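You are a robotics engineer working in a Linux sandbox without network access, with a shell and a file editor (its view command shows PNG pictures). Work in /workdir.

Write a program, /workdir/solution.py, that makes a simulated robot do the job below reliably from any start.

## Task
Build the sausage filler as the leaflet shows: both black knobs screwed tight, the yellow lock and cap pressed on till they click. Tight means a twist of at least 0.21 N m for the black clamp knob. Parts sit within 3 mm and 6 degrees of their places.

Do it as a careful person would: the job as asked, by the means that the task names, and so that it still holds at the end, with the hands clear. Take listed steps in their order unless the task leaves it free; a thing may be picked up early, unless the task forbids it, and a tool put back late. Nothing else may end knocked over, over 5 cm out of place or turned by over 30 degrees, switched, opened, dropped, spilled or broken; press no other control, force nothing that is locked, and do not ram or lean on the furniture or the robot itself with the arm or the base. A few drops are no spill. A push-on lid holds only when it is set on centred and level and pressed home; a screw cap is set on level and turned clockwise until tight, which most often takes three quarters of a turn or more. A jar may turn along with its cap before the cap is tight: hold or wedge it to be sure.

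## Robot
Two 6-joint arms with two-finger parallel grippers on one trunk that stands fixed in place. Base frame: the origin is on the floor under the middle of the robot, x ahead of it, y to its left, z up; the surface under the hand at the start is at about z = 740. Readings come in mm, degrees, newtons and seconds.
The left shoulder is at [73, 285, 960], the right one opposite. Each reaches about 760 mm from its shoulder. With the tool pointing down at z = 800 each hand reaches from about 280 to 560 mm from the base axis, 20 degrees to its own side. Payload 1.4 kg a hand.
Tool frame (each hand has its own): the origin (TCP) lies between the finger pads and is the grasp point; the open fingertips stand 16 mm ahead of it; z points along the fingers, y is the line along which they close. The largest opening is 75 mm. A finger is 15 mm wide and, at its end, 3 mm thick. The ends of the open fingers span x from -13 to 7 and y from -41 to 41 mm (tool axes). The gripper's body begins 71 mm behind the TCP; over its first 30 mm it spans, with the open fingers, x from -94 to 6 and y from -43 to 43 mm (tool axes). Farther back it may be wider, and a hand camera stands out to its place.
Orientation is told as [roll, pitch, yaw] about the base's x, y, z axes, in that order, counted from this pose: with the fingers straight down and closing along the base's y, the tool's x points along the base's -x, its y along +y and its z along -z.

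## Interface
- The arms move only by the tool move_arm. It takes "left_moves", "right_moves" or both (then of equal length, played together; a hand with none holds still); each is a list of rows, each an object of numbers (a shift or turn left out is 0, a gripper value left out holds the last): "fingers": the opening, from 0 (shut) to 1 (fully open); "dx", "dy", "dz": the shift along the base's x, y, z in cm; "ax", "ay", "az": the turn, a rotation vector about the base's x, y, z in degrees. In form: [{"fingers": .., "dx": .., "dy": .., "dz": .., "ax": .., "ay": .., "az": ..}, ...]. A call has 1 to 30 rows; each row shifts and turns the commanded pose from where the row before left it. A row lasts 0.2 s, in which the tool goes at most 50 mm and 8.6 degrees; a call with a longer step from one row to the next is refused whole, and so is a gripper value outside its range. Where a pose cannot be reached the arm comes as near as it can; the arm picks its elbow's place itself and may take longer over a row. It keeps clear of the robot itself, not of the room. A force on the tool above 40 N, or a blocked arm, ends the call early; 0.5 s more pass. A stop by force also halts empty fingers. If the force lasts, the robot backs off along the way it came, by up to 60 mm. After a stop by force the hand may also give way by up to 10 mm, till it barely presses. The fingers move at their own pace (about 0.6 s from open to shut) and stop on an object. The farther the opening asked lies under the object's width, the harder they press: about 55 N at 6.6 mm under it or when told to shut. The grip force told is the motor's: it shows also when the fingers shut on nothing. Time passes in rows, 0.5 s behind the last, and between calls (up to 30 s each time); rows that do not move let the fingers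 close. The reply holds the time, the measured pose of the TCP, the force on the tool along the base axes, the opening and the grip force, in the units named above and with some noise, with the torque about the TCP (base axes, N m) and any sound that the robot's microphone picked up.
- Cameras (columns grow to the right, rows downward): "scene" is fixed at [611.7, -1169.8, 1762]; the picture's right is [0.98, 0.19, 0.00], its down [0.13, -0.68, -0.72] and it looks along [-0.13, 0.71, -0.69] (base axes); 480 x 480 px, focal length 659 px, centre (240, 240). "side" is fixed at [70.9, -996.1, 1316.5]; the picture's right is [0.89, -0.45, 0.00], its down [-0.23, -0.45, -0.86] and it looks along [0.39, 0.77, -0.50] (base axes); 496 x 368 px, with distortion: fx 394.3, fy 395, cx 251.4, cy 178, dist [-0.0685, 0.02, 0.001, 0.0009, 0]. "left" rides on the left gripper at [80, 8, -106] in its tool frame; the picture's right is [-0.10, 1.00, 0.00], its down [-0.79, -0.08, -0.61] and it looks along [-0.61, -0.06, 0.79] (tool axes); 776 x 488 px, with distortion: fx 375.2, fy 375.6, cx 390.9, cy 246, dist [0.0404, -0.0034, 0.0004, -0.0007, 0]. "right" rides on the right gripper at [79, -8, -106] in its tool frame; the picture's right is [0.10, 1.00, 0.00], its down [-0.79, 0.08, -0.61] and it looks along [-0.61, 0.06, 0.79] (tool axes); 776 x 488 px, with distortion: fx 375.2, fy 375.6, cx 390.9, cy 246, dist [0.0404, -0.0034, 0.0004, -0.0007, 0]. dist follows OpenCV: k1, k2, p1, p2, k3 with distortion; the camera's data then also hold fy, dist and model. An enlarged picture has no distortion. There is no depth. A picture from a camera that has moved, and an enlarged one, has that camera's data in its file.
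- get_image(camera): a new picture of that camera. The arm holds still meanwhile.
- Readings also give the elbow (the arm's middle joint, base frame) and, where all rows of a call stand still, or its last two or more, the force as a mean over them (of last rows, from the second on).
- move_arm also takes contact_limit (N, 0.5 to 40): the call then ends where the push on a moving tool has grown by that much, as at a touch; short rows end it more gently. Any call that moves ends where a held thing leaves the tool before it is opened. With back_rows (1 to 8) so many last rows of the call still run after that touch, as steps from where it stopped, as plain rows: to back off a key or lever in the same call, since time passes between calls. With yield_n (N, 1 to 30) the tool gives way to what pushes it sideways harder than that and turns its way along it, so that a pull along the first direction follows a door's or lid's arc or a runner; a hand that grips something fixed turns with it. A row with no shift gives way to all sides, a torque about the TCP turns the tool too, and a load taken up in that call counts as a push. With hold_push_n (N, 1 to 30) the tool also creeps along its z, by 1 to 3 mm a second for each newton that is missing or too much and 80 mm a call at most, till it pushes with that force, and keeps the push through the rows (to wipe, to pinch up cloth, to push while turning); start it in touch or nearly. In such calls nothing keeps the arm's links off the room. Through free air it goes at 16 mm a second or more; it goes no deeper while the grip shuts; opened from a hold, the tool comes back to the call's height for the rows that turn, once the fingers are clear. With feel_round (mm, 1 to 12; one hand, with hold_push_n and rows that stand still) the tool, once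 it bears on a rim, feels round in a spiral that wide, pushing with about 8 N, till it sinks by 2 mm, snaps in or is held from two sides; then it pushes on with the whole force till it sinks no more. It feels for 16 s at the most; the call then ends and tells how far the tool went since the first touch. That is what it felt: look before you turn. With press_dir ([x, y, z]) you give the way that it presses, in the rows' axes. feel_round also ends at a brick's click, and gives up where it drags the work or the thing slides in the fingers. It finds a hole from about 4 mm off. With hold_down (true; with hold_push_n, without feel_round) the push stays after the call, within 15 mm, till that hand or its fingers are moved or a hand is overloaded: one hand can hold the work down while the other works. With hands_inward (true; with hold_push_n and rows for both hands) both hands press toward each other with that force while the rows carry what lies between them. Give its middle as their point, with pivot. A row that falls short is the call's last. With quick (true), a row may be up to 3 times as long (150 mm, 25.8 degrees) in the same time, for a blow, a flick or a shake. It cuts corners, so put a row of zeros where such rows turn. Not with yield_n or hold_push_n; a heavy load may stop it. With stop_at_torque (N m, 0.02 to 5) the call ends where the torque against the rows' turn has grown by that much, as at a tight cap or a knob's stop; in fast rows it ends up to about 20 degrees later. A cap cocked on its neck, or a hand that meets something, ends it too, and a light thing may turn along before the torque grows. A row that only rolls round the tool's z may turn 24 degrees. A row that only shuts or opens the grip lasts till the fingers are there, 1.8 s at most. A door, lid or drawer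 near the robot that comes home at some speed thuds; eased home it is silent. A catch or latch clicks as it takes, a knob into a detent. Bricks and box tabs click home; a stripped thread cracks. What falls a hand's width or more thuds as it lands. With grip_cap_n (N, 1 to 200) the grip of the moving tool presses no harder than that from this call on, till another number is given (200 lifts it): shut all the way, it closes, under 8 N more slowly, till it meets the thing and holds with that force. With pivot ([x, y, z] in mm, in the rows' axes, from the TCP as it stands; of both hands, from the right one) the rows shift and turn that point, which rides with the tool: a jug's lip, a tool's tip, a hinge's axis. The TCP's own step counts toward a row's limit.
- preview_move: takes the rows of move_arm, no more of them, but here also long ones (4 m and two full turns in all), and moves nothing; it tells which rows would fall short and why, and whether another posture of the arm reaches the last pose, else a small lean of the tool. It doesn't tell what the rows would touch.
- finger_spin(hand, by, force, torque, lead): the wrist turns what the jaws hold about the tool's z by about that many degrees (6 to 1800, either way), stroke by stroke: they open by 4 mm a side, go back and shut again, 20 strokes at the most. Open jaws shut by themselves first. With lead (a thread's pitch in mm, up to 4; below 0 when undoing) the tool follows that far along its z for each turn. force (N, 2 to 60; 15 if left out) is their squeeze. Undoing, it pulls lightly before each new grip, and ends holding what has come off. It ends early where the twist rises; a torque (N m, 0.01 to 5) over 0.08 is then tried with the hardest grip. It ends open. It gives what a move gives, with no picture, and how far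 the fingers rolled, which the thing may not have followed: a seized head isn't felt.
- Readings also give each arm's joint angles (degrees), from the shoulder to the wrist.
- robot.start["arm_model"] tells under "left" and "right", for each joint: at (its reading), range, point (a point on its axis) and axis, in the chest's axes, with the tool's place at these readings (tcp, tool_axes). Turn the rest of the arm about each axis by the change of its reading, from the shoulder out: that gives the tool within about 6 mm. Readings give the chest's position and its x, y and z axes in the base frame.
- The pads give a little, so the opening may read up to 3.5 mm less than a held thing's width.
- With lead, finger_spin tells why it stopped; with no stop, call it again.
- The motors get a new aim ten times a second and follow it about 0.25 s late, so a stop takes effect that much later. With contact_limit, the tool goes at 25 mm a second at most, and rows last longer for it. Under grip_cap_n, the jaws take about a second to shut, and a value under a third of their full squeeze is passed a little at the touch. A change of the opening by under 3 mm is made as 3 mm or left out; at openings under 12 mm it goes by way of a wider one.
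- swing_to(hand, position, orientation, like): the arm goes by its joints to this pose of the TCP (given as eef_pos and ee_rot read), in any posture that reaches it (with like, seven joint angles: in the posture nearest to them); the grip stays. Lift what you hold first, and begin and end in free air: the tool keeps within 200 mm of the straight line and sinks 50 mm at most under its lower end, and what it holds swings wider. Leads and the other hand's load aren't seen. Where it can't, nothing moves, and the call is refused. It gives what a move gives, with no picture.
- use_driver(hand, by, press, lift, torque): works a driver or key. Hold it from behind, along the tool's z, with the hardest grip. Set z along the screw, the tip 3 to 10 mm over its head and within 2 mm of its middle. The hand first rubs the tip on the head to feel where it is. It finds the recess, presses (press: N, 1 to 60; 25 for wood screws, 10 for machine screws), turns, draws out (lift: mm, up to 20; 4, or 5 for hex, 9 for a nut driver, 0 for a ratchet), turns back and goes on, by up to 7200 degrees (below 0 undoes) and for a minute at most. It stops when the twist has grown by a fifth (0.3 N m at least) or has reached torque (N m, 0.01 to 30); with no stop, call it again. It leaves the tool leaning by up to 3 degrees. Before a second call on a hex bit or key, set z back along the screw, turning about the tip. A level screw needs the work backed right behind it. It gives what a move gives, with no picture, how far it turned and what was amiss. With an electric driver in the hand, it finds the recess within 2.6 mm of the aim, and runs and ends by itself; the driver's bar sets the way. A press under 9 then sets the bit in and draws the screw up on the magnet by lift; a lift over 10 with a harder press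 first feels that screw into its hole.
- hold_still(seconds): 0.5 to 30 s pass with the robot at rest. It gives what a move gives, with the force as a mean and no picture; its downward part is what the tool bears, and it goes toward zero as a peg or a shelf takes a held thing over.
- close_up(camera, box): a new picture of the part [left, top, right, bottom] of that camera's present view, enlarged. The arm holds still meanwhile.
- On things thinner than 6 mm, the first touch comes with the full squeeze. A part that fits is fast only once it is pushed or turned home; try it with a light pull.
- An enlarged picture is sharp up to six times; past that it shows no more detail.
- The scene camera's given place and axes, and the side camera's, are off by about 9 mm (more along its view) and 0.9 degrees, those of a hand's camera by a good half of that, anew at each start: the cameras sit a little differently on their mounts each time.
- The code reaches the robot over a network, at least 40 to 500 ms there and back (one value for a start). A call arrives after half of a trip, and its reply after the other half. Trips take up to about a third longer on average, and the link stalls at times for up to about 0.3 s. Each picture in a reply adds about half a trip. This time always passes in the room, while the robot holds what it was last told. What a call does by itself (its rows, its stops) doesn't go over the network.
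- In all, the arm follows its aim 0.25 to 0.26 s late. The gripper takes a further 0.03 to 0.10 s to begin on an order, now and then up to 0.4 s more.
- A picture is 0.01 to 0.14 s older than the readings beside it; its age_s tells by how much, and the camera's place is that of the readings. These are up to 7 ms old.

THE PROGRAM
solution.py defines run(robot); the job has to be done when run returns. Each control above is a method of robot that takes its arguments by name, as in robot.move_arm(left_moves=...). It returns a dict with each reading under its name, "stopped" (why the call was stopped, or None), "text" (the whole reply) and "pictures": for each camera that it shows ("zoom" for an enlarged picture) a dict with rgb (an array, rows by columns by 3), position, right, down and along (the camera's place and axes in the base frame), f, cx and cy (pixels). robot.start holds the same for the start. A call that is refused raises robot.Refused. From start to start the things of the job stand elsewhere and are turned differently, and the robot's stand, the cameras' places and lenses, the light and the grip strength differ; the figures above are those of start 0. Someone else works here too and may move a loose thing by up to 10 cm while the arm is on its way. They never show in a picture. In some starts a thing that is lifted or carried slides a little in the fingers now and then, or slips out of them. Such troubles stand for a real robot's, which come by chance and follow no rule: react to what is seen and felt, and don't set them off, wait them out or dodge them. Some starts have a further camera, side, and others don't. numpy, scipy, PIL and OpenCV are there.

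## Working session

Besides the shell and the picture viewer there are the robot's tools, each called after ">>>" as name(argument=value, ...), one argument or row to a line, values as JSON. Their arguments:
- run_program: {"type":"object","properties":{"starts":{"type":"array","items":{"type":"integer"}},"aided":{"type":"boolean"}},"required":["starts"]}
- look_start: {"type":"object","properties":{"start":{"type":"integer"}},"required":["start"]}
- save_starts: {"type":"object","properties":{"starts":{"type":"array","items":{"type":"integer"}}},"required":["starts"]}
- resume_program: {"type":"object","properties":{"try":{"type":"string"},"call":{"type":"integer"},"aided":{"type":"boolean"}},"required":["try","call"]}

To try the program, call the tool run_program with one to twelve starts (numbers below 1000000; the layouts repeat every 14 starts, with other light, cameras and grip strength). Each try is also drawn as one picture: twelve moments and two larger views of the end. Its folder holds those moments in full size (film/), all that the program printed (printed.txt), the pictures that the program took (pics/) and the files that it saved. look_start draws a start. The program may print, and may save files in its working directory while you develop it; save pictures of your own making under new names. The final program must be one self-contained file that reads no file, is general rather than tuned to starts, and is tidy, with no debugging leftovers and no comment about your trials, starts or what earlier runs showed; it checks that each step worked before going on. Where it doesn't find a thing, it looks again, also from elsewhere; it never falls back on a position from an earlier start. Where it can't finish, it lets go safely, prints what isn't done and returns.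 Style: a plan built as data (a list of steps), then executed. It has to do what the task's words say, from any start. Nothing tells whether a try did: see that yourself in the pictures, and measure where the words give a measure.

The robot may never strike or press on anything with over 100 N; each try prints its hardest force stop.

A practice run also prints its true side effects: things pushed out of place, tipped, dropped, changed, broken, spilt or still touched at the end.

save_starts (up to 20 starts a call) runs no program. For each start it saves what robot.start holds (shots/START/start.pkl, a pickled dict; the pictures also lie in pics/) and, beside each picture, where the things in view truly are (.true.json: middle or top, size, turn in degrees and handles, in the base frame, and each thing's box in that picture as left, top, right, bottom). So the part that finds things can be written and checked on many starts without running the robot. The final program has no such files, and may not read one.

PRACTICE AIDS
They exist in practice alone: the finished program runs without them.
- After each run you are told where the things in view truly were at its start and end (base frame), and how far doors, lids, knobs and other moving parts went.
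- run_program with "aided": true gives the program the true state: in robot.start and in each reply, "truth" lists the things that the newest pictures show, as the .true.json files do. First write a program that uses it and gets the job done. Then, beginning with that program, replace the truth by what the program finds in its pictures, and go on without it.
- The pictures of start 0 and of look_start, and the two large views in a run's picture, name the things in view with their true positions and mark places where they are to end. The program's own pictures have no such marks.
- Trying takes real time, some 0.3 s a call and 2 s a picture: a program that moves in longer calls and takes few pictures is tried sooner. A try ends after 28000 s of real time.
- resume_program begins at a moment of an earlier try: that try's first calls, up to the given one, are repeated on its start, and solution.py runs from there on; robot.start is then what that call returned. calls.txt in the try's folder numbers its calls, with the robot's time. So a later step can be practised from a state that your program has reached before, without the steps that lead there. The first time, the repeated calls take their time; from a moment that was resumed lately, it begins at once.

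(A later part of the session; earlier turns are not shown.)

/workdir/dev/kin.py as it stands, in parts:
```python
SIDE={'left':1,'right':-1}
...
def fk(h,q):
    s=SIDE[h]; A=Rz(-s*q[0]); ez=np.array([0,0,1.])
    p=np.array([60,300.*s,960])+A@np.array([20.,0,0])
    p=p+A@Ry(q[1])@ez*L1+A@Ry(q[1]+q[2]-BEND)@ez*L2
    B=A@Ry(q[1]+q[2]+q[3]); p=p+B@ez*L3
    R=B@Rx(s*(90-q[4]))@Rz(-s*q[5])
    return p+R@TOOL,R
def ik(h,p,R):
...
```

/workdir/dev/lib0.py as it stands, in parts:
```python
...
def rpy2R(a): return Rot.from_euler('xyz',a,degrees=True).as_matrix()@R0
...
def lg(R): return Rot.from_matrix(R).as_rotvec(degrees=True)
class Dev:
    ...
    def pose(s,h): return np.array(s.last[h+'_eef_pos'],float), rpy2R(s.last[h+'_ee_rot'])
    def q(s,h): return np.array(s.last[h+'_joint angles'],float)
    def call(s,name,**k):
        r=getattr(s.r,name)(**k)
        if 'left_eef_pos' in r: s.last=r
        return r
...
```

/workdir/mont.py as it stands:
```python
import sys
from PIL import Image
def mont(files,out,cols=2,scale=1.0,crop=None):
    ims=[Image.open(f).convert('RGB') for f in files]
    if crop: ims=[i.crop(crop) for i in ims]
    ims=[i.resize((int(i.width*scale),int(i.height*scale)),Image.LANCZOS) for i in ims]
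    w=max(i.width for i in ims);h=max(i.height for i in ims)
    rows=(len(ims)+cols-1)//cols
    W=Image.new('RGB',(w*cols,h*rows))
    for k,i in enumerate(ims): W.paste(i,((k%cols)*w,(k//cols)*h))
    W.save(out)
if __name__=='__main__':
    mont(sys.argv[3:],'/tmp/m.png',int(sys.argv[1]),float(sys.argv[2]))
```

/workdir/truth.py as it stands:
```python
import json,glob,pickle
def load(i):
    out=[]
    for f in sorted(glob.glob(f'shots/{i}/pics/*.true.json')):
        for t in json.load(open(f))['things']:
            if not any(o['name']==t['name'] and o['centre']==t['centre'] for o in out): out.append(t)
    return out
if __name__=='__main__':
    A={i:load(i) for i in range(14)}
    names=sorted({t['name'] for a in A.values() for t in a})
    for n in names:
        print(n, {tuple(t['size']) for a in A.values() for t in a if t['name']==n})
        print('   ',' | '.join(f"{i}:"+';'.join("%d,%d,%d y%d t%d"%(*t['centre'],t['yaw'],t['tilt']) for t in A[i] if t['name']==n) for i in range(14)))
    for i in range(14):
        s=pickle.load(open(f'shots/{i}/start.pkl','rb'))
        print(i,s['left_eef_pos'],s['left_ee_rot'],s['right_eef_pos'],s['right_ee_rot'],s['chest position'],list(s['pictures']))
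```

View /tmp/m.png

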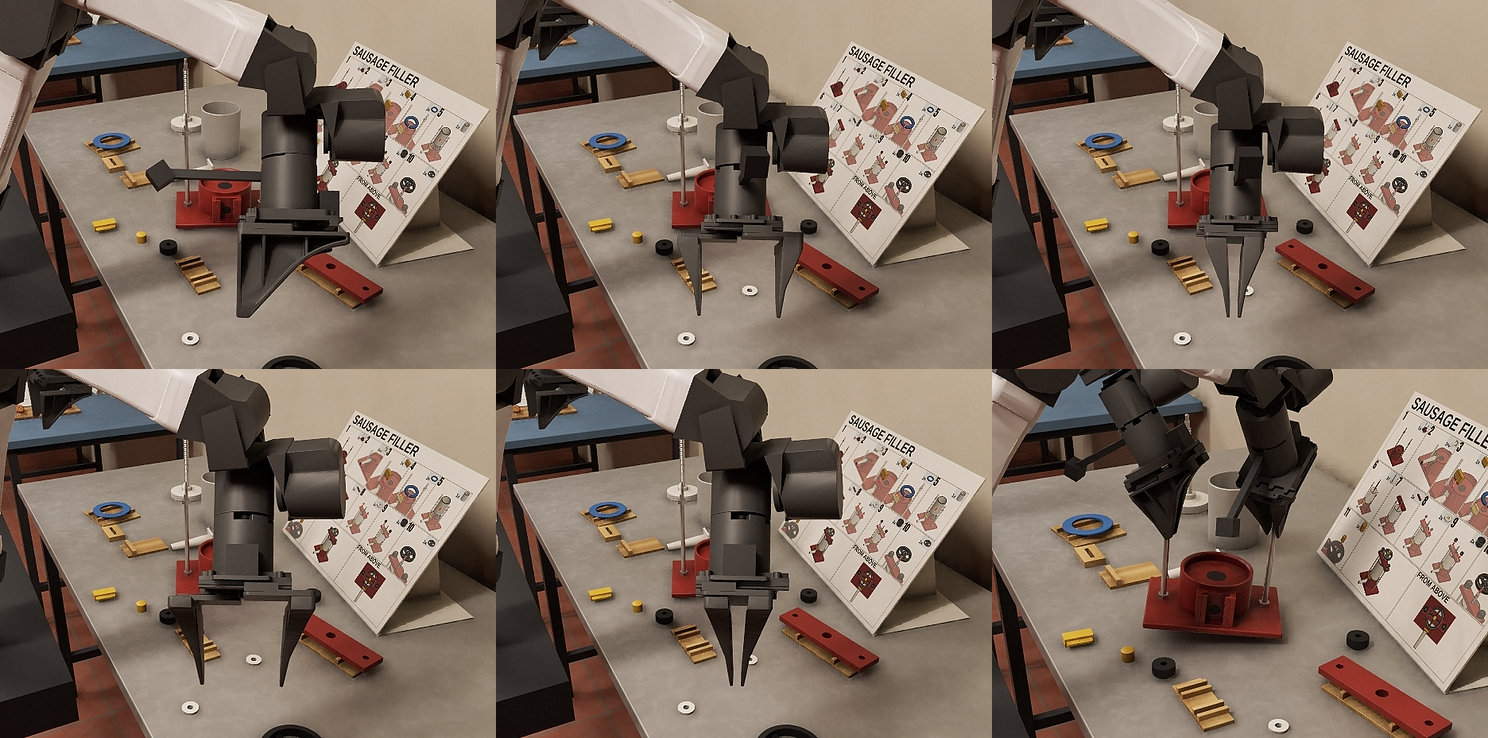

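```bash
cd /workdir
cat > dev/e5.py <<'E'
def run(robot):
    d=Dev(robot); log=[]
    def jq(h): return np.delete(d.q(h),2)
    qc={}
    for h in SIDE:
        d.call('swing_to',hand=h,position=[330,SIDE[h]*200,990],orientation=[0,-15,0]); d.cmd[h]=(np.array([330,SIDE[h]*200,990.]),rpy2R([0,-15,0])); qc[h]=ik(h,*d.cmd[h])
    d.call('hold_still',seconds=1)
    def step(dq,n=1,hold=0):
        mv={}
        for h in SIDE:
            rows=[]
            for i in range(n):
                p0,Ra=fk(h,qc[h]); qc[h]=qc[h]+dq/n; p,R=fk(h,qc[h]); a=lg(R@Ra.T); e=(p-p0)/10
                rows.append(dict(zip(['dx','dy','dz','ax','ay','az'],map(float,[*e,*a]))))
            mv[h+'_moves']=rows+[{}]*hold
        r=d.call('move_arm',**mv)
        log.append({'t':r['clock'],'stop':r['stopped'],**{h:(qc[h].copy(),jq(h),np.r_[r[h+'_force'],r[h+'_ft_torque']],d.pose(h)) for h in SIDE}})
    one=np.ones(6)
    step(one*0,1); step(3*one,3); step(0*one); step(0*one,1,5)
    for sg in (-1,1):
        for i in range(12): step(sg*0.25*one)
    step(-6*one,3); step(0*one); step(6*one,10); step(0*one); step(-3*one,1); step(0*one)
    for a in (1.6,-2.8,2.1,-1.5,0.9,-0.4,0.1): step(a*one)
    pickle.dump(log,open('log.pkl','wb'))
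E
cat dev/lib0.py dev/kin.py dev/e5.py > solution.py
```

```text
(no output)
```

>>> run_program(
  starts=[1,6,9],
)

```text
start 1: the program crashed; ended at 33 s after 36 calls; force stops 0; side effects: none; picture: runs/009_start1/film.png
truly, at the start (base frame, mm): sausage filler base middle [628.0, 18.0, 841.0], turned 117.0 degrees; filling nozzle middle [362.0, 250.0, 753.0], turned -151.0 degrees; blue sealing ring middle [472.0, 436.0, 756.0], turned -92.0 degrees; filler barrel middle [711.0, 269.0, 795.0], turned -87.0 degrees; piston middle [603.0, 468.0, 829.0], turned 171.0 degrees; red bridge middle [690.0, -201.0, 761.0], turned -94.0 degrees; nylon washer middle [390.0, -120.0, 742.0], turned 51.0 degrees; nylon washer middle [349.0, -279.0, 742.0], turned -119.0 degrees; hand wheel middle [462.0, -336.0, 747.0], turned -156.0 degrees; yellow nozzle lock middle [385.0, 143.0, 746.0], turned 2.0 degrees; black clamp knob middle [409.0, -39.0, 748.0], turned -16.0 degrees; black clamp knob middle [517.0, -130.0, 748.0], turned 10.0 degrees; yellow spindle cap middle [524.0, -224.0, 748.0], turned -111.0 degrees; washer rest middle [440.0, -140.0, 747.0], turned -90.0 degrees; nozzle rest middle [480.0, 220.0, 748.0], turned -90.0 degrees; lock rest middle [440.0, 310.0, 746.0], turned -90.0 degrees
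truly, at the end (base frame, mm): sausage filler base middle [628.0, 18.0, 841.0], turned 117.0 degrees; filling nozzle middle [362.0, 250.0, 753.0], turned -151.0 degrees; blue sealing ring middle [472.0, 436.0, 756.0], turned -92.0 degrees; filler barrel middle [711.0, 269.0, 795.0], turned -87.0 degrees; piston middle [603.0, 468.0, 829.0], turned 171.0 degrees; red bridge middle [690.0, -201.0, 761.0], turned -94.0 degrees; nylon washer middle [390.0, -120.0, 742.0], turned 51.0 degrees; nylon washer middle [349.0, -279.0, 742.0], turned -119.0 degrees; hand wheel middle [462.0, -336.0, 747.0], turned -156.0 degrees; yellow nozzle lock middle [385.0, 143.0, 746.0], turned 2.0 degrees; black clamp knob middle [409.0, -39.0, 748.0], turned -16.0 degrees; black clamp knob middle [517.0, -130.0, 748.0], turned 10.0 degrees; yellow spindle cap middle [524.0, -224.0, 748.0], turned -111.0 degrees; washer rest middle [440.0, -140.0, 747.0], turned -90.0 degrees; nozzle rest middle [480.0, 220.0, 748.0], turned -90.0 degrees; lock rest middle [440.0, 310.0, 746.0], turned -90.0 degrees
Traceback (most recent call last):
  File "solution.py", line 105, in run
    step(-6*one,3); step(0*one); step(6*one,10); step(0*one); step(-3*one,1); step(0*one)
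                                                              ~~~~^^^^^^^^^^
  File "solution.py", line 99, in step
    r=d.call('move_arm',**mv)
  File "solution.py", line 16, in call
    r=getattr(s.r,name)(**k)
Refused: row 1 steps farther than a row can; nothing moved

start 6: the program crashed; ended at 34 s after 36 calls; force stops 0; side effects: none; picture: runs/009_start6/film.png
truly, at the start (base frame, mm): sausage filler base middle [577.0, -36.0, 841.0], turned 105.0 degrees; filling nozzle middle [304.0, -78.0, 753.0], turned 175.0 degrees; blue sealing ring middle [344.0, 358.0, 756.0], turned -107.0 degrees; filler barrel middle [586.0, 172.0, 795.0], turned -57.0 degrees; piston middle [529.0, 322.0, 829.0], turned -133.0 degrees; red bridge middle [572.0, -250.0, 761.0], turned -103.0 degrees; nylon washer middle [320.0, 13.0, 746.0], turned 7.0 degrees; nylon washer middle [440.0, -92.0, 742.0], turned -21.0 degrees; hand wheel middle [369.0, -391.0, 747.0], turned -180.0 degrees; yellow nozzle lock middle [423.0, 220.0, 746.0], turned -128.0 degrees; black clamp knob middle [478.0, -283.0, 748.0], turned 123.0 degrees; black clamp knob middle [417.0, -40.0, 748.0], turned -69.0 degrees; yellow spindle cap middle [515.0, -463.0, 748.0], turned -138.0 degrees; washer rest middle [340.0, -240.0, 747.0], turned -90.0 degrees; nozzle rest middle [329.0, 45.0, 748.0], turned -107.0 degrees; lock rest middle [340.0, 210.0, 746.0], turned -90.0 degrees
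truly, at the end (base frame, mm): sausage filler base middle [577.0, -36.0, 841.0], turned 105.0 degrees; filling nozzle middle [304.0, -78.0, 753.0], turned 175.0 degrees; blue sealing ring middle [344.0, 358.0, 756.0], turned -107.0 degrees; filler barrel middle [586.0, 172.0, 795.0], turned -57.0 degrees; piston middle [529.0, 322.0, 829.0], turned -133.0 degrees; red bridge middle [572.0, -250.0, 761.0], turned -103.0 degrees; nylon washer middle [320.0, 13.0, 746.0], turned 7.0 degrees; nylon washer middle [440.0, -92.0, 742.0], turned -21.0 degrees; hand wheel middle [369.0, -391.0, 747.0], turned -180.0 degrees; yellow nozzle lock middle [423.0, 220.0, 746.0], turned -128.0 degrees; black clamp knob middle [478.0, -283.0, 748.0], turned 123.0 degrees; black clamp knob middle [417.0, -40.0, 748.0], turned -69.0 degrees; yellow spindle cap middle [515.0, -463.0, 748.0], turned -138.0 degrees; lock rest middle [340.0, 210.0, 746.0], turned -90.0 degrees; washer rest middle [340.0, -240.0, 747.0], turned -90.0 degrees; seal board middle [344.0, 358.0, 747.0], turned -107.0 degrees
Traceback (most recent call last):
  File "solution.py", line 105, in run
    step(-6*one,3); step(0*one); step(6*one,10); step(0*one); step(-3*one,1); step(0*one)
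                                                              ~~~~^^^^^^^^^^
  File "solution.py", line 99, in step
    r=d.call('move_arm',**mv)
  File "solution.py", line 16, in call
    r=getattr(s.r,name)(**k)
Refused: row 1 steps farther than a row can; nothing moved

start 9: the program crashed; ended at 33 s after 36 calls; force stops 0; side effects: none; picture: runs/009_start9/film.png
truly, at the start (base frame, mm): sausage filler base middle [637.0, 7.0, 841.0], turned -83.0 degrees; filling nozzle middle [542.0, -178.0, 753.0], turned -54.0 degrees; blue sealing ring middle [481.0, 302.0, 756.0], turned -104.0 degrees; filler barrel middle [680.0, -190.0, 795.0], turned 45.0 degrees; piston middle [605.0, 266.0, 829.0], turned 9.0 degrees; red bridge middle [628.0, -384.0, 761.0], turned -84.0 degrees; nylon washer middle [459.0, -52.0, 742.0], turned 57.0 degrees; nylon washer middle [533.0, -257.0, 742.0], turned 20.0 degrees; hand wheel middle [437.0, -536.0, 747.0], turned -142.0 degrees; yellow nozzle lock middle [385.0, -35.0, 746.0], turned 134.0 degrees; black clamp knob middle [553.0, -338.0, 748.0], turned -172.0 degrees; black clamp knob middle [419.0, -111.0, 748.0], turned -148.0 degrees; yellow spindle cap middle [402.0, -173.0, 748.0], turned 173.0 degrees; washer rest middle [440.0, -290.0, 747.0], turned -90.0 degrees; lock rest middle [440.0, 160.0, 746.0], turned -90.0 degrees; nozzle rest middle [480.0, 70.0, 748.0], turned -90.0 degrees
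truly, at the end (base frame, mm): sausage filler base middle [637.0, 7.0, 841.0], turned -83.0 degrees; filling nozzle middle [542.0, -178.0, 753.0], turned -54.0 degrees; blue sealing ring middle [481.0, 302.0, 756.0], turned -104.0 degrees; filler barrel middle [680.0, -190.0, 795.0], turned 45.0 degrees; piston middle [605.0, 266.0, 829.0], turned 9.0 degrees; red bridge middle [628.0, -384.0, 761.0], turned -84.0 degrees; nylon washer middle [459.0, -52.0, 742.0], turned 57.0 degrees; nylon washer middle [533.0, -257.0, 742.0], turned 20.0 degrees; hand wheel middle [437.0, -536.0, 747.0], turned -142.0 degrees; yellow nozzle lock middle [385.0, -35.0, 746.0], turned 134.0 degrees; black clamp knob middle [553.0, -338.0, 748.0], turned -172.0 degrees; black clamp knob middle [419.0, -111.0, 748.0], turned -148.0 degrees; yellow spindle cap middle [402.0, -173.0, 748.0], turned 173.0 degrees; lock rest middle [440.0, 160.0, 746.0], turned -90.0 degrees; washer rest middle [440.0, -290.0, 747.0], turned -90.0 degrees; seal board middle [481.0, 302.0, 747.0], turned -104.0 degrees
Traceback (most recent call last):
  File "solution.py", line 105, in run
    step(-6*one,3); step(0*one); step(6*one,10); step(0*one); step(-3*one,1); step(0*one)
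                                                              ~~~~^^^^^^^^^^
  File "solution.py", line 99, in step
    r=d.call('move_arm',**mv)
  File "solution.py", line 16, in call
    r=getattr(s.r,name)(**k)
Refused: row 1 steps farther than a row can; nothing moved
```

```bash
cd /workdir; ls runs; python3 - <<'E'
exec(open('dev/lib0.py').read()); exec(open('dev/kin.py').read())
import glob
fs=sorted(glob.glob('runs/*/log.pkl'))
L=pickle.load(open(fs[0],'rb'))
for l in L: print('%.1f'%l['t'],'%.2f'%(l['left'][0][0]-L[0]['left'][0][0]),l['left'][0]-l['left'][1],l['right'][0]-l['right'][1])
def jac(h,q):
    p,R=fk(h,q); J=np.zeros((6,6))
    for j in range(6):
        e=np.zeros(6);e[j]=0.01;p2,R2=fk(h,q+e);J[:3,j]=(p2-p)/1000/np.radians(.01);J[3:,j]=lg(R2@R.T)/.01
    return J
for f in fs:
    L=pickle.load(open(f,'rb'))
    for h in SIDE:
        lag=np.array([l[h][0]-l[h][1] for l in L]); tau=np.array([jac(h,l[h][1]).T@l[h][2] for l in L])
        print(f,h,'kp',np.array([-np.polyfit(np.radians(lag[:,j]),tau[:,j],1)[0] for j in range(6)]),'hi',lag[24:28].mean(0),'lo',lag[12:16].mean(0))
E
```

```text
002_start1
003_start0
004_start0
005_start0
006_start0
007_start0
008_start0
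009_start1
009_start6
009_start9Traceback (most recent call last):
  File "<stdin>", line 4, in <module>
IndexError: list index out of range
```

```bash
cd /workdir; for d in runs/009*; do stat -c '%y %n' $d/solution.py $d/pics/000_left.png $d/printed.txt $d/film.png; done; sed -i 's/step(-3\*one,1)/step(-3*one,2)/; s/for a in (1.6,-2.8,2.1,-1.5,0.9,-0.4,0.1): step(a\*one)/for a in (1.6,-2.8,2.1,-1.5,0.9,-0.4,0.1): step(a*one,2)/' dev/e5.py; cat dev/lib0.py dev/kin.py dev/e5.py > solution.py
```

```text
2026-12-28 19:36:00.918566664 +0000 runs/009_start1/solution.py
1970-01-01 00:00:00.000000000 +0000 runs/009_start1/pics/000_left.png
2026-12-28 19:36:28.676232784 +0000 runs/009_start1/printed.txt
1970-01-01 00:00:00.000000000 +0000 runs/009_start1/film.png
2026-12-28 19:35:59.406204642 +0000 runs/009_start6/solution.py
1970-01-01 00:00:00.000000000 +0000 runs/009_start6/pics/000_left.png
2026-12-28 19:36:28.220232765 +0000 runs/009_start6/printed.txt
1970-01-01 00:00:00.000000000 +0000 runs/009_start6/film.png
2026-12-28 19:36:01.145191466 +0000 runs/009_start9/solution.py
1970-01-01 00:00:00.000000000 +0000 runs/009_start9/pics/000_left.png
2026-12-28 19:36:27.872232750 +0000 runs/009_start9/printed.txt
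1970-01-01 00:00:00.000000000 +0000 runs/009_start9/film.png
```

>>> run_program(
  starts=[1,6],
)

```text
start 1: the program ran to its end; ended at 41 s after 44 calls; force stops 0; side effects: none; picture: runs/010_start1/film.png
truly, at the start (base frame, mm): sausage filler base middle [628.0, 18.0, 841.0], turned 117.0 degrees; filling nozzle middle [362.0, 250.0, 753.0], turned -151.0 degrees; blue sealing ring middle [472.0, 436.0, 756.0], turned -92.0 degrees; filler barrel middle [711.0, 269.0, 795.0], turned -87.0 degrees; piston middle [603.0, 468.0, 829.0], turned 171.0 degrees; red bridge middle [690.0, -201.0, 761.0], turned -94.0 degrees; nylon washer middle [390.0, -120.0, 742.0], turned 51.0 degrees; nylon washer middle [349.0, -279.0, 742.0], turned -119.0 degrees; hand wheel middle [462.0, -336.0, 747.0], turned -156.0 degrees; yellow nozzle lock middle [385.0, 143.0, 746.0], turned 2.0 degrees; black clamp knob middle [409.0, -39.0, 748.0], turned -16.0 degrees; black clamp knob middle [517.0, -130.0, 748.0], turned 10.0 degrees; yellow spindle cap middle [524.0, -224.0, 748.0], turned -111.0 degrees; washer rest middle [440.0, -140.0, 747.0], turned -90.0 degrees; nozzle rest middle [480.0, 220.0, 748.0], turned -90.0 degrees; lock rest middle [440.0, 310.0, 746.0], turned -90.0 degrees
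truly, at the end (base frame, mm): sausage filler base middle [628.0, 18.0, 841.0], turned 117.0 degrees; filling nozzle middle [362.0, 250.0, 753.0], turned -151.0 degrees; blue sealing ring middle [472.0, 436.0, 756.0], turned -92.0 degrees; filler barrel middle [711.0, 269.0, 795.0], turned -87.0 degrees; piston middle [603.0, 468.0, 829.0], turned 171.0 degrees; red bridge middle [690.0, -201.0, 761.0], turned -94.0 degrees; nylon washer middle [390.0, -120.0, 742.0], turned 51.0 degrees; nylon washer middle [349.0, -279.0, 742.0], turned -119.0 degrees; hand wheel middle [462.0, -336.0, 747.0], turned -156.0 degrees; yellow nozzle lock middle [385.0, 143.0, 746.0], turned 2.0 degrees; black clamp knob middle [409.0, -39.0, 748.0], turned -16.0 degrees; black clamp knob middle [517.0, -130.0, 748.0], turned 10.0 degrees; yellow spindle cap middle [524.0, -224.0, 748.0], turned -111.0 degrees; washer rest middle [440.0, -140.0, 747.0], turned -90.0 degrees; nozzle rest middle [480.0, 220.0, 748.0], turned -90.0 degrees; lock rest middle [440.0, 310.0, 746.0], turned -90.0 degrees

start 6: the program ran to its end; ended at 43 s after 44 calls; force stops 0; side effects: none; picture: runs/010_start6/film.png
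truly, at the start (base frame, mm): sausage filler base middle [577.0, -36.0, 841.0], turned 105.0 degrees; filling nozzle middle [304.0, -78.0, 753.0], turned 175.0 degrees; blue sealing ring middle [344.0, 358.0, 756.0], turned -107.0 degrees; filler barrel middle [586.0, 172.0, 795.0], turned -57.0 degrees; piston middle [529.0, 322.0, 829.0], turned -133.0 degrees; red bridge middle [572.0, -250.0, 761.0], turned -103.0 degrees; nylon washer middle [320.0, 13.0, 746.0], turned 7.0 degrees; nylon washer middle [440.0, -92.0, 742.0], turned -21.0 degrees; hand wheel middle [369.0, -391.0, 747.0], turned -180.0 degrees; yellow nozzle lock middle [423.0, 220.0, 746.0], turned -128.0 degrees; black clamp knob middle [478.0, -283.0, 748.0], turned 123.0 degrees; black clamp knob middle [417.0, -40.0, 748.0], turned -69.0 degrees; yellow spindle cap middle [515.0, -463.0, 748.0], turned -138.0 degrees; washer rest middle [340.0, -240.0, 747.0], turned -90.0 degrees; nozzle rest middle [329.0, 45.0, 748.0], turned -107.0 degrees; lock rest middle [340.0, 210.0, 746.0], turned -90.0 degrees
truly, at the end (base frame, mm): sausage filler base middle [577.0, -36.0, 841.0], turned 105.0 degrees; filling nozzle middle [304.0, -78.0, 753.0], turned 175.0 degrees; blue sealing ring middle [344.0, 358.0, 756.0], turned -107.0 degrees; filler barrel middle [586.0, 172.0, 795.0], turned -57.0 degrees; piston middle [529.0, 322.0, 829.0], turned -133.0 degrees; red bridge middle [572.0, -250.0, 761.0], turned -103.0 degrees; nylon washer middle [320.0, 13.0, 746.0], turned 7.0 degrees; nylon washer middle [440.0, -92.0, 742.0], turned -21.0 degrees; hand wheel middle [369.0, -391.0, 747.0], turned -180.0 degrees; yellow nozzle lock middle [423.0, 220.0, 746.0], turned -128.0 degrees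; black clamp knob middle [478.0, -283.0, 748.0], turned 123.0 degrees; black clamp knob middle [417.0, -40.0, 748.0], turned -69.0 degrees; yellow spindle cap middle [515.0, -463.0, 748.0], turned -138.0 degrees; lock rest middle [340.0, 210.0, 746.0], turned -90.0 degrees; washer rest middle [340.0, -240.0, 747.0], turned -90.0 degrees; seal board middle [344.0, 358.0, 747.0], turned -107.0 degrees
```

```bash
cd /workdir; cat >> dev/kin.py <<'E'
def jac(h,q):
    p,R=fk(h,q); J=np.zeros((6,6))
    for j in range(6):
        e=np.zeros(6);e[j]=0.01;p2,R2=fk(h,q+e);J[:3,j]=(p2-p)/1000/np.radians(.01);J[3:,j]=lg(R2@R.T)/.01
    return J
E
python3 - <<'E'
exec(open('dev/lib0.py').read()); exec(open('dev/kin.py').read())
import glob
fs=sorted(glob.glob('runs/*/log.pkl'))
L=pickle.load(open(fs[0],'rb'))
for l in L: print('%.1f'%l['t'],'%.2f'%(l['left'][0][0]-L[0]['left'][0][0]),l['right'][0]-l['right'][1])
for f in fs:
    L=pickle.load(open(f,'rb'))
    for h in SIDE:
        lag=np.array([l[h][0]-l[h][1] for l in L]); tau=np.array([jac(h,l[h][1]).T@l[h][2] for l in L])
        print(f,h,'kp',np.array([-np.polyfit(np.radians(lag[:,j]),tau[:,j],1)[0] for j in range(6)]),'hi',lag[24:28].mean(0),'lo',lag[12:16].mean(0))
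E
```

```text
4.2 0.00 [ 0.16 -0.17  0.6  -0.53  0.47 -0.38]
5.4 3.00 [0.26 1.13 0.2  0.67 0.77 0.72]
6.2 3.00 [0.26 0.83 0.2  0.37 0.67 0.52]
8.0 3.00 [0.16 0.83 0.2  0.27 0.67 0.52]
8.8 2.75 [-0.09  0.58 -0.05  0.12  0.42  0.07]
9.5 2.50 [-0.14  0.33 -0.3  -0.13  0.17 -0.08]
10.3 2.25 [-0.29  0.08 -0.45 -0.38 -0.08 -0.33]
11.1 2.00 [-0.44 -0.17 -0.7  -0.53 -0.23 -0.58]
11.8 1.75 [-0.29 -0.42 -0.85 -0.68 -0.38 -0.63]
12.6 1.50 [-0.44 -0.67 -1.   -0.63 -0.53 -0.58]
13.5 1.25 [-0.39 -0.92 -1.05 -0.48 -0.68 -0.73]
14.2 1.00 [-0.44 -0.87 -1.1  -0.53 -0.63 -0.68]
15.0 0.75 [-0.49 -0.72 -1.35 -0.28 -0.78 -0.53]
15.8 0.50 [-0.24 -0.97 -1.1  -0.33 -0.43 -0.58]
16.5 0.25 [-0.29 -0.92 -0.75 -0.38 -0.38 -0.33]
17.3 0.00 [-0.14 -1.17 -0.8  -0.63 -0.33 -0.38]
18.2 0.25 [ 0.01 -0.82 -0.55 -0.38 -0.08 -0.13]
18.9 0.50 [ 0.16 -0.67 -0.3  -0.13  0.07  0.02]
19.8 0.75 [ 0.31 -0.42 -0.05  0.12  0.32  0.27]
20.6 1.00 [ 0.36 -0.17  0.2   0.17  0.47  0.52]
21.3 1.25 [0.41 0.08 0.35 0.42 0.62 0.47]
22.1 1.50 [0.66 0.33 0.6  0.47 0.87 0.72]
22.9 1.75 [0.31 0.58 0.75 0.52 0.62 0.37]
23.6 2.00 [0.56 0.63 0.8  0.37 0.77 0.62]
24.4 2.25 [0.31 0.88 0.45 0.52 0.52 0.57]
25.2 2.50 [0.46 1.03 0.5  0.47 0.67 0.52]
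25.9 2.75 [0.51 0.88 0.45 0.62 0.62 0.47]
26.7 3.00 [0.36 0.73 0.6  0.67 0.57 0.72]
27.9 -3.00 [-0.14 -0.57 -0.9  -0.53 -0.83 -0.68]
28.6 -3.00 [-0.14 -0.57 -0.9  -0.33 -0.43 -0.18]
31.2 3.00 [0.46 0.83 0.9  0.37 0.67 0.72]
32.0 3.00 [0.26 0.83 0.8  0.37 0.57 0.52]
33.0 0.00 [-0.34 -0.87 -0.7  -0.83 -0.73 -0.68]
33.8 0.00 [-0.34 -0.87 -0.6  -0.73 -0.43 -0.38]
34.8 1.60 [0.26 0.73 0.6  0.67 0.47 0.82]
36.0 -1.20 [-0.24 -1.07 -0.6  -0.63 -0.53 -0.38]
36.9 0.90 [0.06 0.73 0.9  0.57 0.67 0.42]
37.9 -0.60 [-0.24 -0.77 -0.5  -0.93 -0.63 -0.58]
38.9 0.30 [0.36 0.13 0.3  0.07 0.27 0.22]
39.8 -0.10 [ 0.06 -0.27  0.   -0.33 -0.13 -0.08]
40.8 0.00 [ 0.06 -0.17  0.1  -0.23 -0.03  0.02]
runs/010_start1/log.pkl left kp [ 39.32  45.89  57.59  13.15 -10.59   7.81] hi [0.33 0.78 0.5  0.64 0.64 0.39] lo [-0.44 -0.99 -0.92 -0.73 -0.66 -0.61]
runs/010_start1/log.pkl right kp [ 31.93  40.73  48.99   6.3  -12.26   8.67] hi [0.41 0.88 0.5  0.57 0.59 0.57] lo [-0.29 -0.94 -1.   -0.41 -0.48 -0.46]
runs/010_start6/log.pkl left kp [32.33 38.38 58.38  8.59 -8.27  9.22] hi [0.23 0.91 0.6  0.57 0.62 0.47] lo [-0.32 -1.27 -0.75 -0.71 -0.58 -0.48]
runs/010_start6/log.pkl right kp [ 38.46  42.87  54.21   4.09 -10.89   9.23] hi [0.33 0.93 0.63 0.67 0.79 0.44] lo [-0.54 -1.09 -0.92 -0.73 -0.66 -0.63]
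```

```bash
cd /workdir
mkdir -p src; cat > src/a_geometry.py <<'E'
"""Builds the sausage filler of the leaflet with two arms, guided by the hand cameras.

Lengths are in mm and angles in degrees. A pose is a 4 x 4 matrix.
"""
import itertools

import cv2
import numpy as np
from scipy.spatial.transform import Rotation

cv2.setNumThreads(1)

TABLE = 740.0
UP = np.array([0.0, 0.0, 1.0])


class Failed(Exception):
    """A step could not be done."""


# ---------------------------------------------------------------- poses

def pose(rotation=None, position=(0, 0, 0)):
    out = np.eye(4)
    if rotation is not None:
        out[:3, :3] = rotation
    out[:3, 3] = position
    return out


def shift(x=0.0, y=0.0, z=0.0):
    return pose(None, (x, y, z))


def turn(axis, angle):
    """The turn about the x, y or z axis."""
    i, j = {"x": (1, 2), "y": (2, 0), "z": (0, 1)}[axis]
    out = np.eye(4)
    out[i, i] = out[j, j] = np.cos(np.radians(angle))
    out[j, i] = np.sin(np.radians(angle))
    out[i, j] = -out[j, i]
    return out


def inverse(a):
    return pose(a[:3, :3].T, -a[:3, :3].T @ a[:3, 3])


def carry(a, points):
    return np.asarray(points, float) @ a[:3, :3].T + a[:3, 3]


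def nudged(a, step):
    """Pose a after a shift and a turn about its own origin, both in the outer axes."""
    spin = cv2.Rodrigues(np.radians(np.asarray(step[3:], float)))[0]
    return pose(spin @ a[:3, :3], a[:3, 3] + step[:3])


def between(a, b):
    """The step that takes pose a to pose b."""
    spin = Rotation.from_matrix(b[:3, :3] @ a[:3, :3].T).as_rotvec(degrees=True)
    return np.r_[b[:3, 3] - a[:3, 3], spin]


def norm(v):
    return float(np.linalg.norm(v))


def wrap(angle, period=360.0):
    return (angle + period / 2) % period - period / 2


def bearing(v):
    return float(np.degrees(np.arctan2(v[1], v[0])))


def lean(a):
    """How far the z axis of a pose is from the vertical."""
    return float(np.degrees(np.arccos(np.clip(a[2, 2], -1, 1))))


E
cat > src/b_shapes.py <<'E'
# ---------------------------------------------------------------- solids

class Block:
    """A convex solid: a box, with corners cut off by further planes (normal, offset)."""

    def __init__(self, low, high, cuts=()):
        self.low, self.high = np.array(low, float), np.array(high, float)
        planes = [(*n, d) for n, d in zip(np.eye(3), self.high)]
        planes += [(*-n, -d) for n, d in zip(np.eye(3), self.low)]
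        planes += [np.array(cut) / norm(cut[:3]) for cut in cuts]
        planes = np.array(planes, float)
        self.normals, self.offsets = planes[:, :3], planes[:, 3]

    def distance(self, points):
        return (points @ self.normals.T - self.offsets).max(-1)

    def hides(self, eye, points):
        rate = (points - eye) @ self.normals.T
        rate[np.abs(rate) < 1e-9] = 1e-9
        t = (self.offsets - self.normals @ eye) / rate
        enter = np.where(rate < 0, t, 0).max(1)
        leave = np.where(rate > 0, t, 1).min(1)
        return (leave - enter) * np.linalg.norm(points - eye, axis=1) > 0.6


class Tube:
    """A solid or hollow cylinder along z."""

    def __init__(self, radius, bottom, top, bore=0.0, at=(0, 0)):
        self.radius, self.bore, self.at = radius, bore, np.array(at, float)
        self.low = np.r_[self.at - radius, bottom]
        self.high = np.r_[self.at + radius, top]

    def distance(self, points):
        r = np.hypot(points[..., 0] - self.at[0], points[..., 1] - self.at[1])
        side = np.maximum(r - self.radius, self.bore - r) if self.bore else r - self.radius
        return np.maximum(side, np.maximum(self.low[2] - points[..., 2], points[..., 2] - self.high[2]))

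    def hides(self, eye, points):
        ray, start = points - eye, eye[:2] - self.at
        a, b = (ray[:, :2] ** 2).sum(1) + 1e-9, ray[:, :2] @ start
        rise = np.where(np.abs(ray[:, 2]) < 1e-9, 1e-9, ray[:, 2])
        ends = np.sort([(self.low[2] - eye[2]) / rise, (self.high[2] - eye[2]) / rise], 0).clip(0, 1)

        def inside(radius):
            half = np.sqrt(np.maximum(b * b - a * (start @ start - radius ** 2), 0))
            return np.maximum(np.minimum((half - b) / a, ends[1]) - np.maximum((-half - b) / a, ends[0]), 0)

        return (inside(self.radius - 0.1) - inside(self.bore + 0.1)) * np.linalg.norm(ray, axis=1) > 0.6


def line(a, b, count=None):
    """Points on a straight edge, each with the edge's direction."""
    a, b = np.array(a, float), np.array(b, float)
    count = count or int(np.clip(norm(b - a) / 3, 4, 24))
    t = np.linspace(0.1, 0.9, count)[:, None]
    return np.c_[a + t * (b - a), np.tile((b - a) / norm(b - a), (count, 1))]


def circle(radius, z, at=(0, 0), count=None):
    a = np.linspace(0, 2 * np.pi, count or int(np.clip(radius * 4, 24, 72)), endpoint=False)
    c, s = np.cos(a), np.sin(a)
    return np.c_[at[0] + radius * c, at[1] + radius * s, z + 0 * a, -s, c, 0 * a]


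def outline(corners):
    return np.vstack([line(a, b) for a, b in zip(corners, corners[1:] + corners[:1])])


def rectangle(x, y, z):
    return outline([(x, y, z), (-x, y, z), (-x, -y, z), (x, -y, z)])


def box_edges(low, high):
    corners = list(itertools.product(*zip(low, high)))
    return np.vstack([line(a, b) for a, b in itertools.combinations(corners, 2)
                      if np.count_nonzero(np.subtract(a, b)) == 1])


class Shape:
    """Solids, sharp edges and round walls (x, y, bottom, top, lower radius, upper radius)."""

    def __init__(self, solids, edges=(), walls=()):
        self.solids, self.walls = solids, walls
        self.edges = np.vstack(edges) if len(edges) else np.zeros((0, 6))
        self.low = np.min([s.low for s in solids], 0)
        self.high = np.max([s.high for s in solids], 0)
        self.middle, self.reach = (self.low + self.high) / 2, norm(self.high - self.low) / 2

    def distance(self, points):
        return np.min([s.distance(points) for s in self.solids], 0)

    def hides(self, eye, points):
        return np.any([s.hides(eye, points) for s in self.solids], 0)

    def contours(self, eye):
        """The sharp edges and the outlines of the round walls as seen from the eye."""
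        found = [self.edges]
        for x, y, bottom, top, lower, upper in self.walls:
            away = eye[:2] - (x, y)
            slope = (upper - lower) / (top - bottom)
            ratio = (lower + slope * (eye[2] - bottom)) / max(norm(away), 1e-6)
            if abs(ratio) < 0.95:
                for a in np.arctan2(away[1], away[0]) + np.arccos(ratio) * np.array([1, -1]):
                    c, s = np.cos(a), np.sin(a)
                    found.append(line((x + lower * c, y + lower * s, bottom), (x + upper * c, y + upper * s, top)))
        return np.vstack(found)


class Body:
    """A shape or a camera at a pose; slack is how far (mm, degrees) a fit may move it."""

    def __init__(self, shape, at, slack=None):
        self.shape, self.at, self.slack = shape, at, slack

    def distance(self, points):
        return self.shape.distance(carry(inverse(self.at), points))

    def hides(self, eye, points):
        back = inverse(self.at)
        return self.shape.hides(carry(back, eye), carry(back, points))

    @property
    def middle(self):
        return carry(self.at, self.shape.middle)


E
cat > src/d_vision.py <<'E'
# ---------------------------------------------------------------- pictures and model fitting

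def camera_pose(picture):
    axes = np.array([picture["right"], picture["down"], picture["along"]], float).T
    u, _, vt = np.linalg.svd(axes)
    return pose(u @ vt, picture["position"])


class View:
    """One picture without distortion, and the camera that took it."""

    def __init__(self, picture, camera, screens=()):
        self.camera, self.screens = camera, list(screens)
        self.focal = np.array([picture["f"], picture.get("fy", picture["f"])], float)
        self.centre = np.array([picture["cx"], picture["cy"]], float) - 0.5
        self.rgb = np.ascontiguousarray(picture["rgb"], np.uint8)
        if picture.get("dist") is not None:
            lens = np.array([[self.focal[0], 0, self.centre[0]], [0, self.focal[1], self.centre[1]], [0, 0, 1]])
            self.rgb = cv2.undistort(self.rgb, lens, np.array(picture["dist"], float))
        self.size = np.array(self.rgb.shape[1::-1])
        self.tone = cv2.GaussianBlur(np.log(self.rgb.astype(np.float32) + 25), (0, 0), 0.8)

    @property
    def eye(self):
        return self.camera.at[:3, 3]

    def project(self, points):
        """Pixels and depths of points."""
        local = carry(inverse(self.camera.at), points)
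        depth = np.maximum(local[..., 2], 1e-3)
        return local[..., :2] / depth[..., None] * self.focal + self.centre, depth

    def on_level(self, pixels, z):
        """Where the rays through pixels meet the level z."""
        flat = (np.asarray(pixels, float) - self.centre) / self.focal
        rays = np.concatenate([flat, np.ones_like(flat[..., :1])], -1) @ self.camera.at[:3, :3].T
        return self.eye + rays * ((z - self.eye[2]) / np.minimum(rays[..., 2:], -1e-3))

    def covers(self, pixels, border=3):
        return ((pixels >= border) & (pixels <= self.size - 1 - border)).all(-1)

    def sees(self, points, bodies=()):
        pixels, depth = self.project(points)
        seen = self.covers(pixels) & (depth > 20)
        for body in (*bodies, *self.screens):
            if seen.any() and self.looks_past(body, points[seen]):
                seen[seen] = ~body.hides(self.eye, points[seen])
        return seen

    def looks_past(self, body, points):
        rays, offset = points - self.eye, body.middle - self.eye
        t = np.clip(rays @ offset / (rays ** 2).sum(1), 0, 1)
        return (np.linalg.norm(t[:, None] * rays - offset, axis=1) < body.shape.reach).any()


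def sample(image, pixels):
    pixels = pixels.astype(np.float32)
    return cv2.remap(image, pixels[..., 0], pixels[..., 1], cv2.INTER_LINEAR, borderMode=cv2.BORDER_REPLICATE)


class Trace:
    """The edges of one body that one view shows, and the picture's edges near them."""

    def __init__(self, view, body, bodies):
        self.view, self.body = view, body
        contours = body.shape.contours(carry(inverse(body.at), view.eye))
        self.total = len(contours)
        self.contours = contours[view.sees(carry(body.at, contours[:, :3]), bodies)]

    def project(self):
        """Points in space, their pixels and depths, and the edges' normals in the picture."""
        points = carry(self.body.at, self.contours[:, :3])
        pixels, depth = self.view.project(points)
        along = self.view.project(points + 0.1 * self.contours[:, 3:] @ self.body.at[:3, :3].T)[0] - pixels
        along /= np.linalg.norm(along, axis=1, keepdims=True) + 1e-9
        return points, pixels, depth, np.c_[-along[:, 1], along[:, 0]]

    def search(self, reach):
        """Finds the strongest few edges within reach (mm) across each point."""
        _, pixels, depth, normals = self.project()
        self.scale = self.view.focal[0] / depth
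        span = int(np.clip(reach * np.median(self.scale), 2, 40)) + 2
        strip = pixels[:, None] + np.arange(-span, span + 1)[None, :, None] * normals[:, None]
        beside = normals[:, None, ::-1] * (1.5, -1.5)
        tone = sum(sample(self.view.tone, strip + k * beside) for k in (-1, 0, 1)) / 3
        slope = np.linalg.norm(tone[:, 2:] - tone[:, :-2], axis=2) / 2
        slope *= self.view.covers(strip[:, 1:-1], 2)
        before, here, after = slope[:, :-2], slope[:, 1:-1], slope[:, 2:]
        peaks = np.where((here > before) & (here >= after) & (here > 0.012), here, 0)
        best = np.argsort(-peaks, axis=1)[:, :4]
        before, here, after, self.strength = (np.take_along_axis(a, best, 1) for a in (before, here, after, peaks))
        offset = best - span + 2 + 0.5 * (after - before) / np.maximum(2 * here - before - after, 1e-6)
        self.found = pixels[:, None] + offset[..., None] * normals[:, None]

    def misfit(self, width):
        """For each point: its miss (mm), the miss's rate with a shift of the point, and its weight."""
        points, pixels, depth, normals = self.project()
        miss = ((self.found - pixels[:, None]) * normals[:, None]).sum(2) / self.scale[:, None]
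        width = np.maximum(width, 0.8 / self.scale)[:, None]
        merit = np.minimum(self.strength, 0.15) ** 0.7 * np.exp(-0.5 * (miss / width) ** 2)
        best = merit.argmax(1)[:, None]
        miss, strength = (np.take_along_axis(a, best, 1)[:, 0] for a in (miss, self.strength))
        weight = np.minimum(strength / 0.04, 1) * np.maximum(1 - (miss / (2.5 * width[:, 0])) ** 2, 0) ** 2
        flat = (pixels - self.view.centre) / self.view.focal
        rate = np.c_[normals, -(normals * flat).sum(1)] @ self.view.camera.at[:3, :3].T
        return points, miss, rate, weight


def fit(views, bodies, others=(), reaches=(3, 1.5, 0.7)):
    """Moves the bodies and cameras that have slack till the bodies' edges lie on the pictures'.

    Gives for each body the share of its edges in view that were found, and how many those are.
    """
    free = [b for b in dict.fromkeys([*bodies, *(v.camera for v in views)]) if b.slack is not None]
    starts = [b.at for b in free]
    stiffness = np.concatenate([1 / np.array(b.slack, float) ** 2 for b in free] or [np.zeros(0)])
    traces = []
    for reach in reaches:
        traces = [Trace(view, body, (*bodies, *others)) for view in views for body in bodies]
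        traces = [trace for trace in traces if len(trace.contours) > 3]
        for trace in traces:
            trace.search(reach)
        for width in (0.6 * reach, 0.4 * reach, 0.3 * reach) if free else ():
            lhs = np.diag(stiffness)
            rhs = stiffness * np.concatenate([between(b.at, start) for b, start in zip(free, starts)])
            for trace in traces:
                points, miss, rate, weight = trace.misfit(width)
                rows = np.zeros((len(miss), 6 * len(free)))
                for mover, sign in ((trace.body, 1), (trace.view.camera, -1)):
                    if mover in free:
                        k = 6 * free.index(mover)
                        rows[:, k:k + 6] = sign * np.c_[rate, np.radians(np.cross(points - mover.at[:3, 3], rate))]
                weight /= (0.5 * width) ** 2 + (1.0 / trace.scale) ** 2 + 0.15 ** 2
                lhs += rows.T @ (weight[:, None] * rows)
                rhs += rows.T @ (weight * miss)
            for body, step in zip(free, np.linalg.solve(lhs, rhs).reshape(-1, 6)):
                body.at = nudged(body.at, step)
    support = []
    for body in bodies:
        weights = [trace.misfit(0.3)[3] for trace in traces if trace.body is body]
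        weights = np.concatenate(weights) if weights else np.zeros(0)
        support.append((float(weights.sum() / max(len(weights), 1)), len(weights)))
    return support


E
cat > dev/off.py <<'E'
# offline helpers
import glob, json, pickle, os, sys, time
for f in sorted(glob.glob('/workdir/src/[a-y]_*.py')): exec(compile(open(f).read(),f,'exec'))
np.set_printoptions(precision=2, suppress=True, linewidth=170)
from PIL import Image
def loadpic(stem):
    p=json.load(open(stem+'.json')); p['rgb']=np.array(Image.open(stem+'.png').convert('RGB')); return p
def overlay(view,bodies,others=(),scale=1,rot=True,gain=1.0,box=None):
    im=cv2.resize(np.clip(view.rgb*float(gain),0,255).astype(np.uint8),None,fx=scale,fy=scale,interpolation=cv2.INTER_CUBIC)
    for b in bodies:
        t=Trace(view,b,(*bodies,*others))
        if len(t.contours)==0: continue
        for u,v in (t.project()[1]+0.5)*scale-0.5: cv2.circle(im,(int(u*16),int(v*16)),16,(0,255,0),-1,cv2.LINE_AA,4)
    if box is not None: im=im[int(box[1]*scale):int(box[3]*scale),int(box[0]*scale):int(box[2]*scale)]
    return im[::-1,::-1] if rot else im
def sheet(ims,cols=2,out='/tmp/m.png',scale=1):
    w=max(i.shape[1] for i in ims);h=max(i.shape[0] for i in ims)
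    W=Image.new('RGB',(w*cols,h*((len(ims)+cols-1)//cols)))
    for k,i in enumerate(ims): W.paste(Image.fromarray(np.ascontiguousarray(i)),((k%cols)*w,(k//cols)*h))
    if scale!=1: W=W.resize((int(W.width*scale),int(W.height*scale)),Image.LANCZOS)
    W.save(out)
E
cat > /tmp/t.py <<'E'
exec(open('/workdir/dev/off.py').read())
from scipy.optimize import least_squares
D='runs/006_start0/pics/'
# clicked points in the rotated montage tiles
names=dict(pt=10,so=26,si=19,li=12,yb=-52,yf=-63,yl=-58,zt=58,zl=54,cz=56,rx=70,zf=13)
def P(d): return dict(
 FL=(-95,-65,d['pt']-1),FR=(95,-65,d['pt']-1),BL=(-95,65,d['pt']-1),BR=(95,65,d['pt']-1),disc=(0,0,d['cz']),
 sLf=(-d['so'],d['yf'],d['zt']),sRf=(d['so'],d['yf'],d['zt']),sLb=(-d['so'],d['yb'],d['zt']),sRb=(d['so'],d['yb'],d['zt']),
 iLf=(-d['si'],d['yf'],d['zt']),iRf=(d['si'],d['yf'],d['zt']),iLb=(-d['si'],d['yb'],d['zt']),iRb=(d['si'],d['yb'],d['zt']),
 lLf=(-d['li'],d['yf'],d['zl']),lRf=(d['li'],d['yf'],d['zl']),lLb=(-d['li'],d['yl'],d['zl']),lRb=(d['li'],d['yl'],d['zl']),
 bL=(-d['so'],d['yf'],d['pt']),bR=(d['so'],d['yf'],d['pt']),fL=(-d['li'],d['yf'],d['zf']),fR=(d['li'],d['yf'],d['zf']),rodL=(-d['rx'],0,203))
obs={'045':(0,dict(sLf=(250,232),sRf=(529,263),sLb=(259,184),sRb=(531,214),iLf=(290,236),iRf=(489,259),iLb=(295,188),iRb=(494,210),lLf=(325,243),lRf=(454,257),lLb=(327,221),lRb=(457,238),bL=(259,317),bR=(503,344),fL=(326,315),fR=(440,329))),
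'046':(0,dict(FL=(961-776,384),FR=(1344-776,429),BR=(1325-776,210),disc=(1167-776,240))),
'053':(1,dict(sLf=(236,610-488),sRf=(553,667-488),sLb=(250,583-488),iLf=(281,618-488),iRf=(508,657-488),iLb=(290,590-488),iRb=(510,628-488),lLf=(319,626-488),lRf=(467,651-488),lLb=(323,612-488),lRb=(469,637-488),bL=(208,862-488),bR=(512,912-488),fL=(293,861-488),fR=(432,886-488),disc=(428,510-488))),
'054':(1,dict(FL=(892-776,910-488),BL=(1003-776,787-488),BR=(1319-776,827-488))),
'061':(2,dict(sLf=(322,1316-976),sRf=(499,1123-976),sLb=(289,1280-976),sRb=(463,1094-976),iLf=(346,1287-976),iRf=(477,1147-976),iRb=(441,1117-976),lLf=(375,1266-976),lRf=(456,1174-976),lLb=(359,1247-976),lRb=(441,1158-976),bL=(343,1401-976),disc=(196,1029-976),FR=(684,1042-976))),
'062':(2,dict(FR=(1388-776,1247-976),BL=(962-776,1335-976),BR=(1222-776,1126-976),rodL=(922-776,1138-976)))}
B=shift(525,-126,740)@turn('z',-24)
cams={};views={}
for k,(c,o) in obs.items():
    p=loadpic(D+k+'_zoom'); cams.setdefault(c,Body(None,inverse(B)@camera_pose(p))); views[k]=View(p,cams[c])
c0={c:b.at for c,b in cams.items()}
def res(x):
    d=dict(zip(names,x[18:])); Q=P(d); r=[]
    for c in cams: cams[c].at=nudged(c0[c],x[6*c:6*c+6])
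    for k,(c,o) in obs.items():
        for n,uv in o.items(): r+=list(views[k].project(np.array(Q[n]))[0]-(np.array([775,487])-uv))
    return np.array(r)
s=least_squares(res,np.r_[np.zeros(18),list(names.values())],loss='soft_l1')
print(s.x[:18].reshape(3,6),dict(zip(names,s.x[18:].round(1).tolist())),np.abs(res(s.x)).mean())
pickle.dump({k:cams[c].at for k,(c,o) in obs.items()},open('dev/cams006.pkl','wb'))
E
python3 /tmp/t.py
```

```text
[[ -3.4   -7.46   0.03   0.35  -0.83   0.27]
 [ -3.07 -10.46  -6.11   0.87  -1.42   0.19]
 [ -6.58  -4.44   0.33   0.02  -0.82   0.66]] {'pt': 10.0, 'so': 26.1, 'si': 18.9, 'li': 12.2, 'yb': -52.3, 'yf': -61.9, 'yl': -58.0, 'zt': 56.4, 'zl': 56.0, 'cz': 54.9, 'rx': 73.1, 'zf': 12.9} 1.4555048935160466
```

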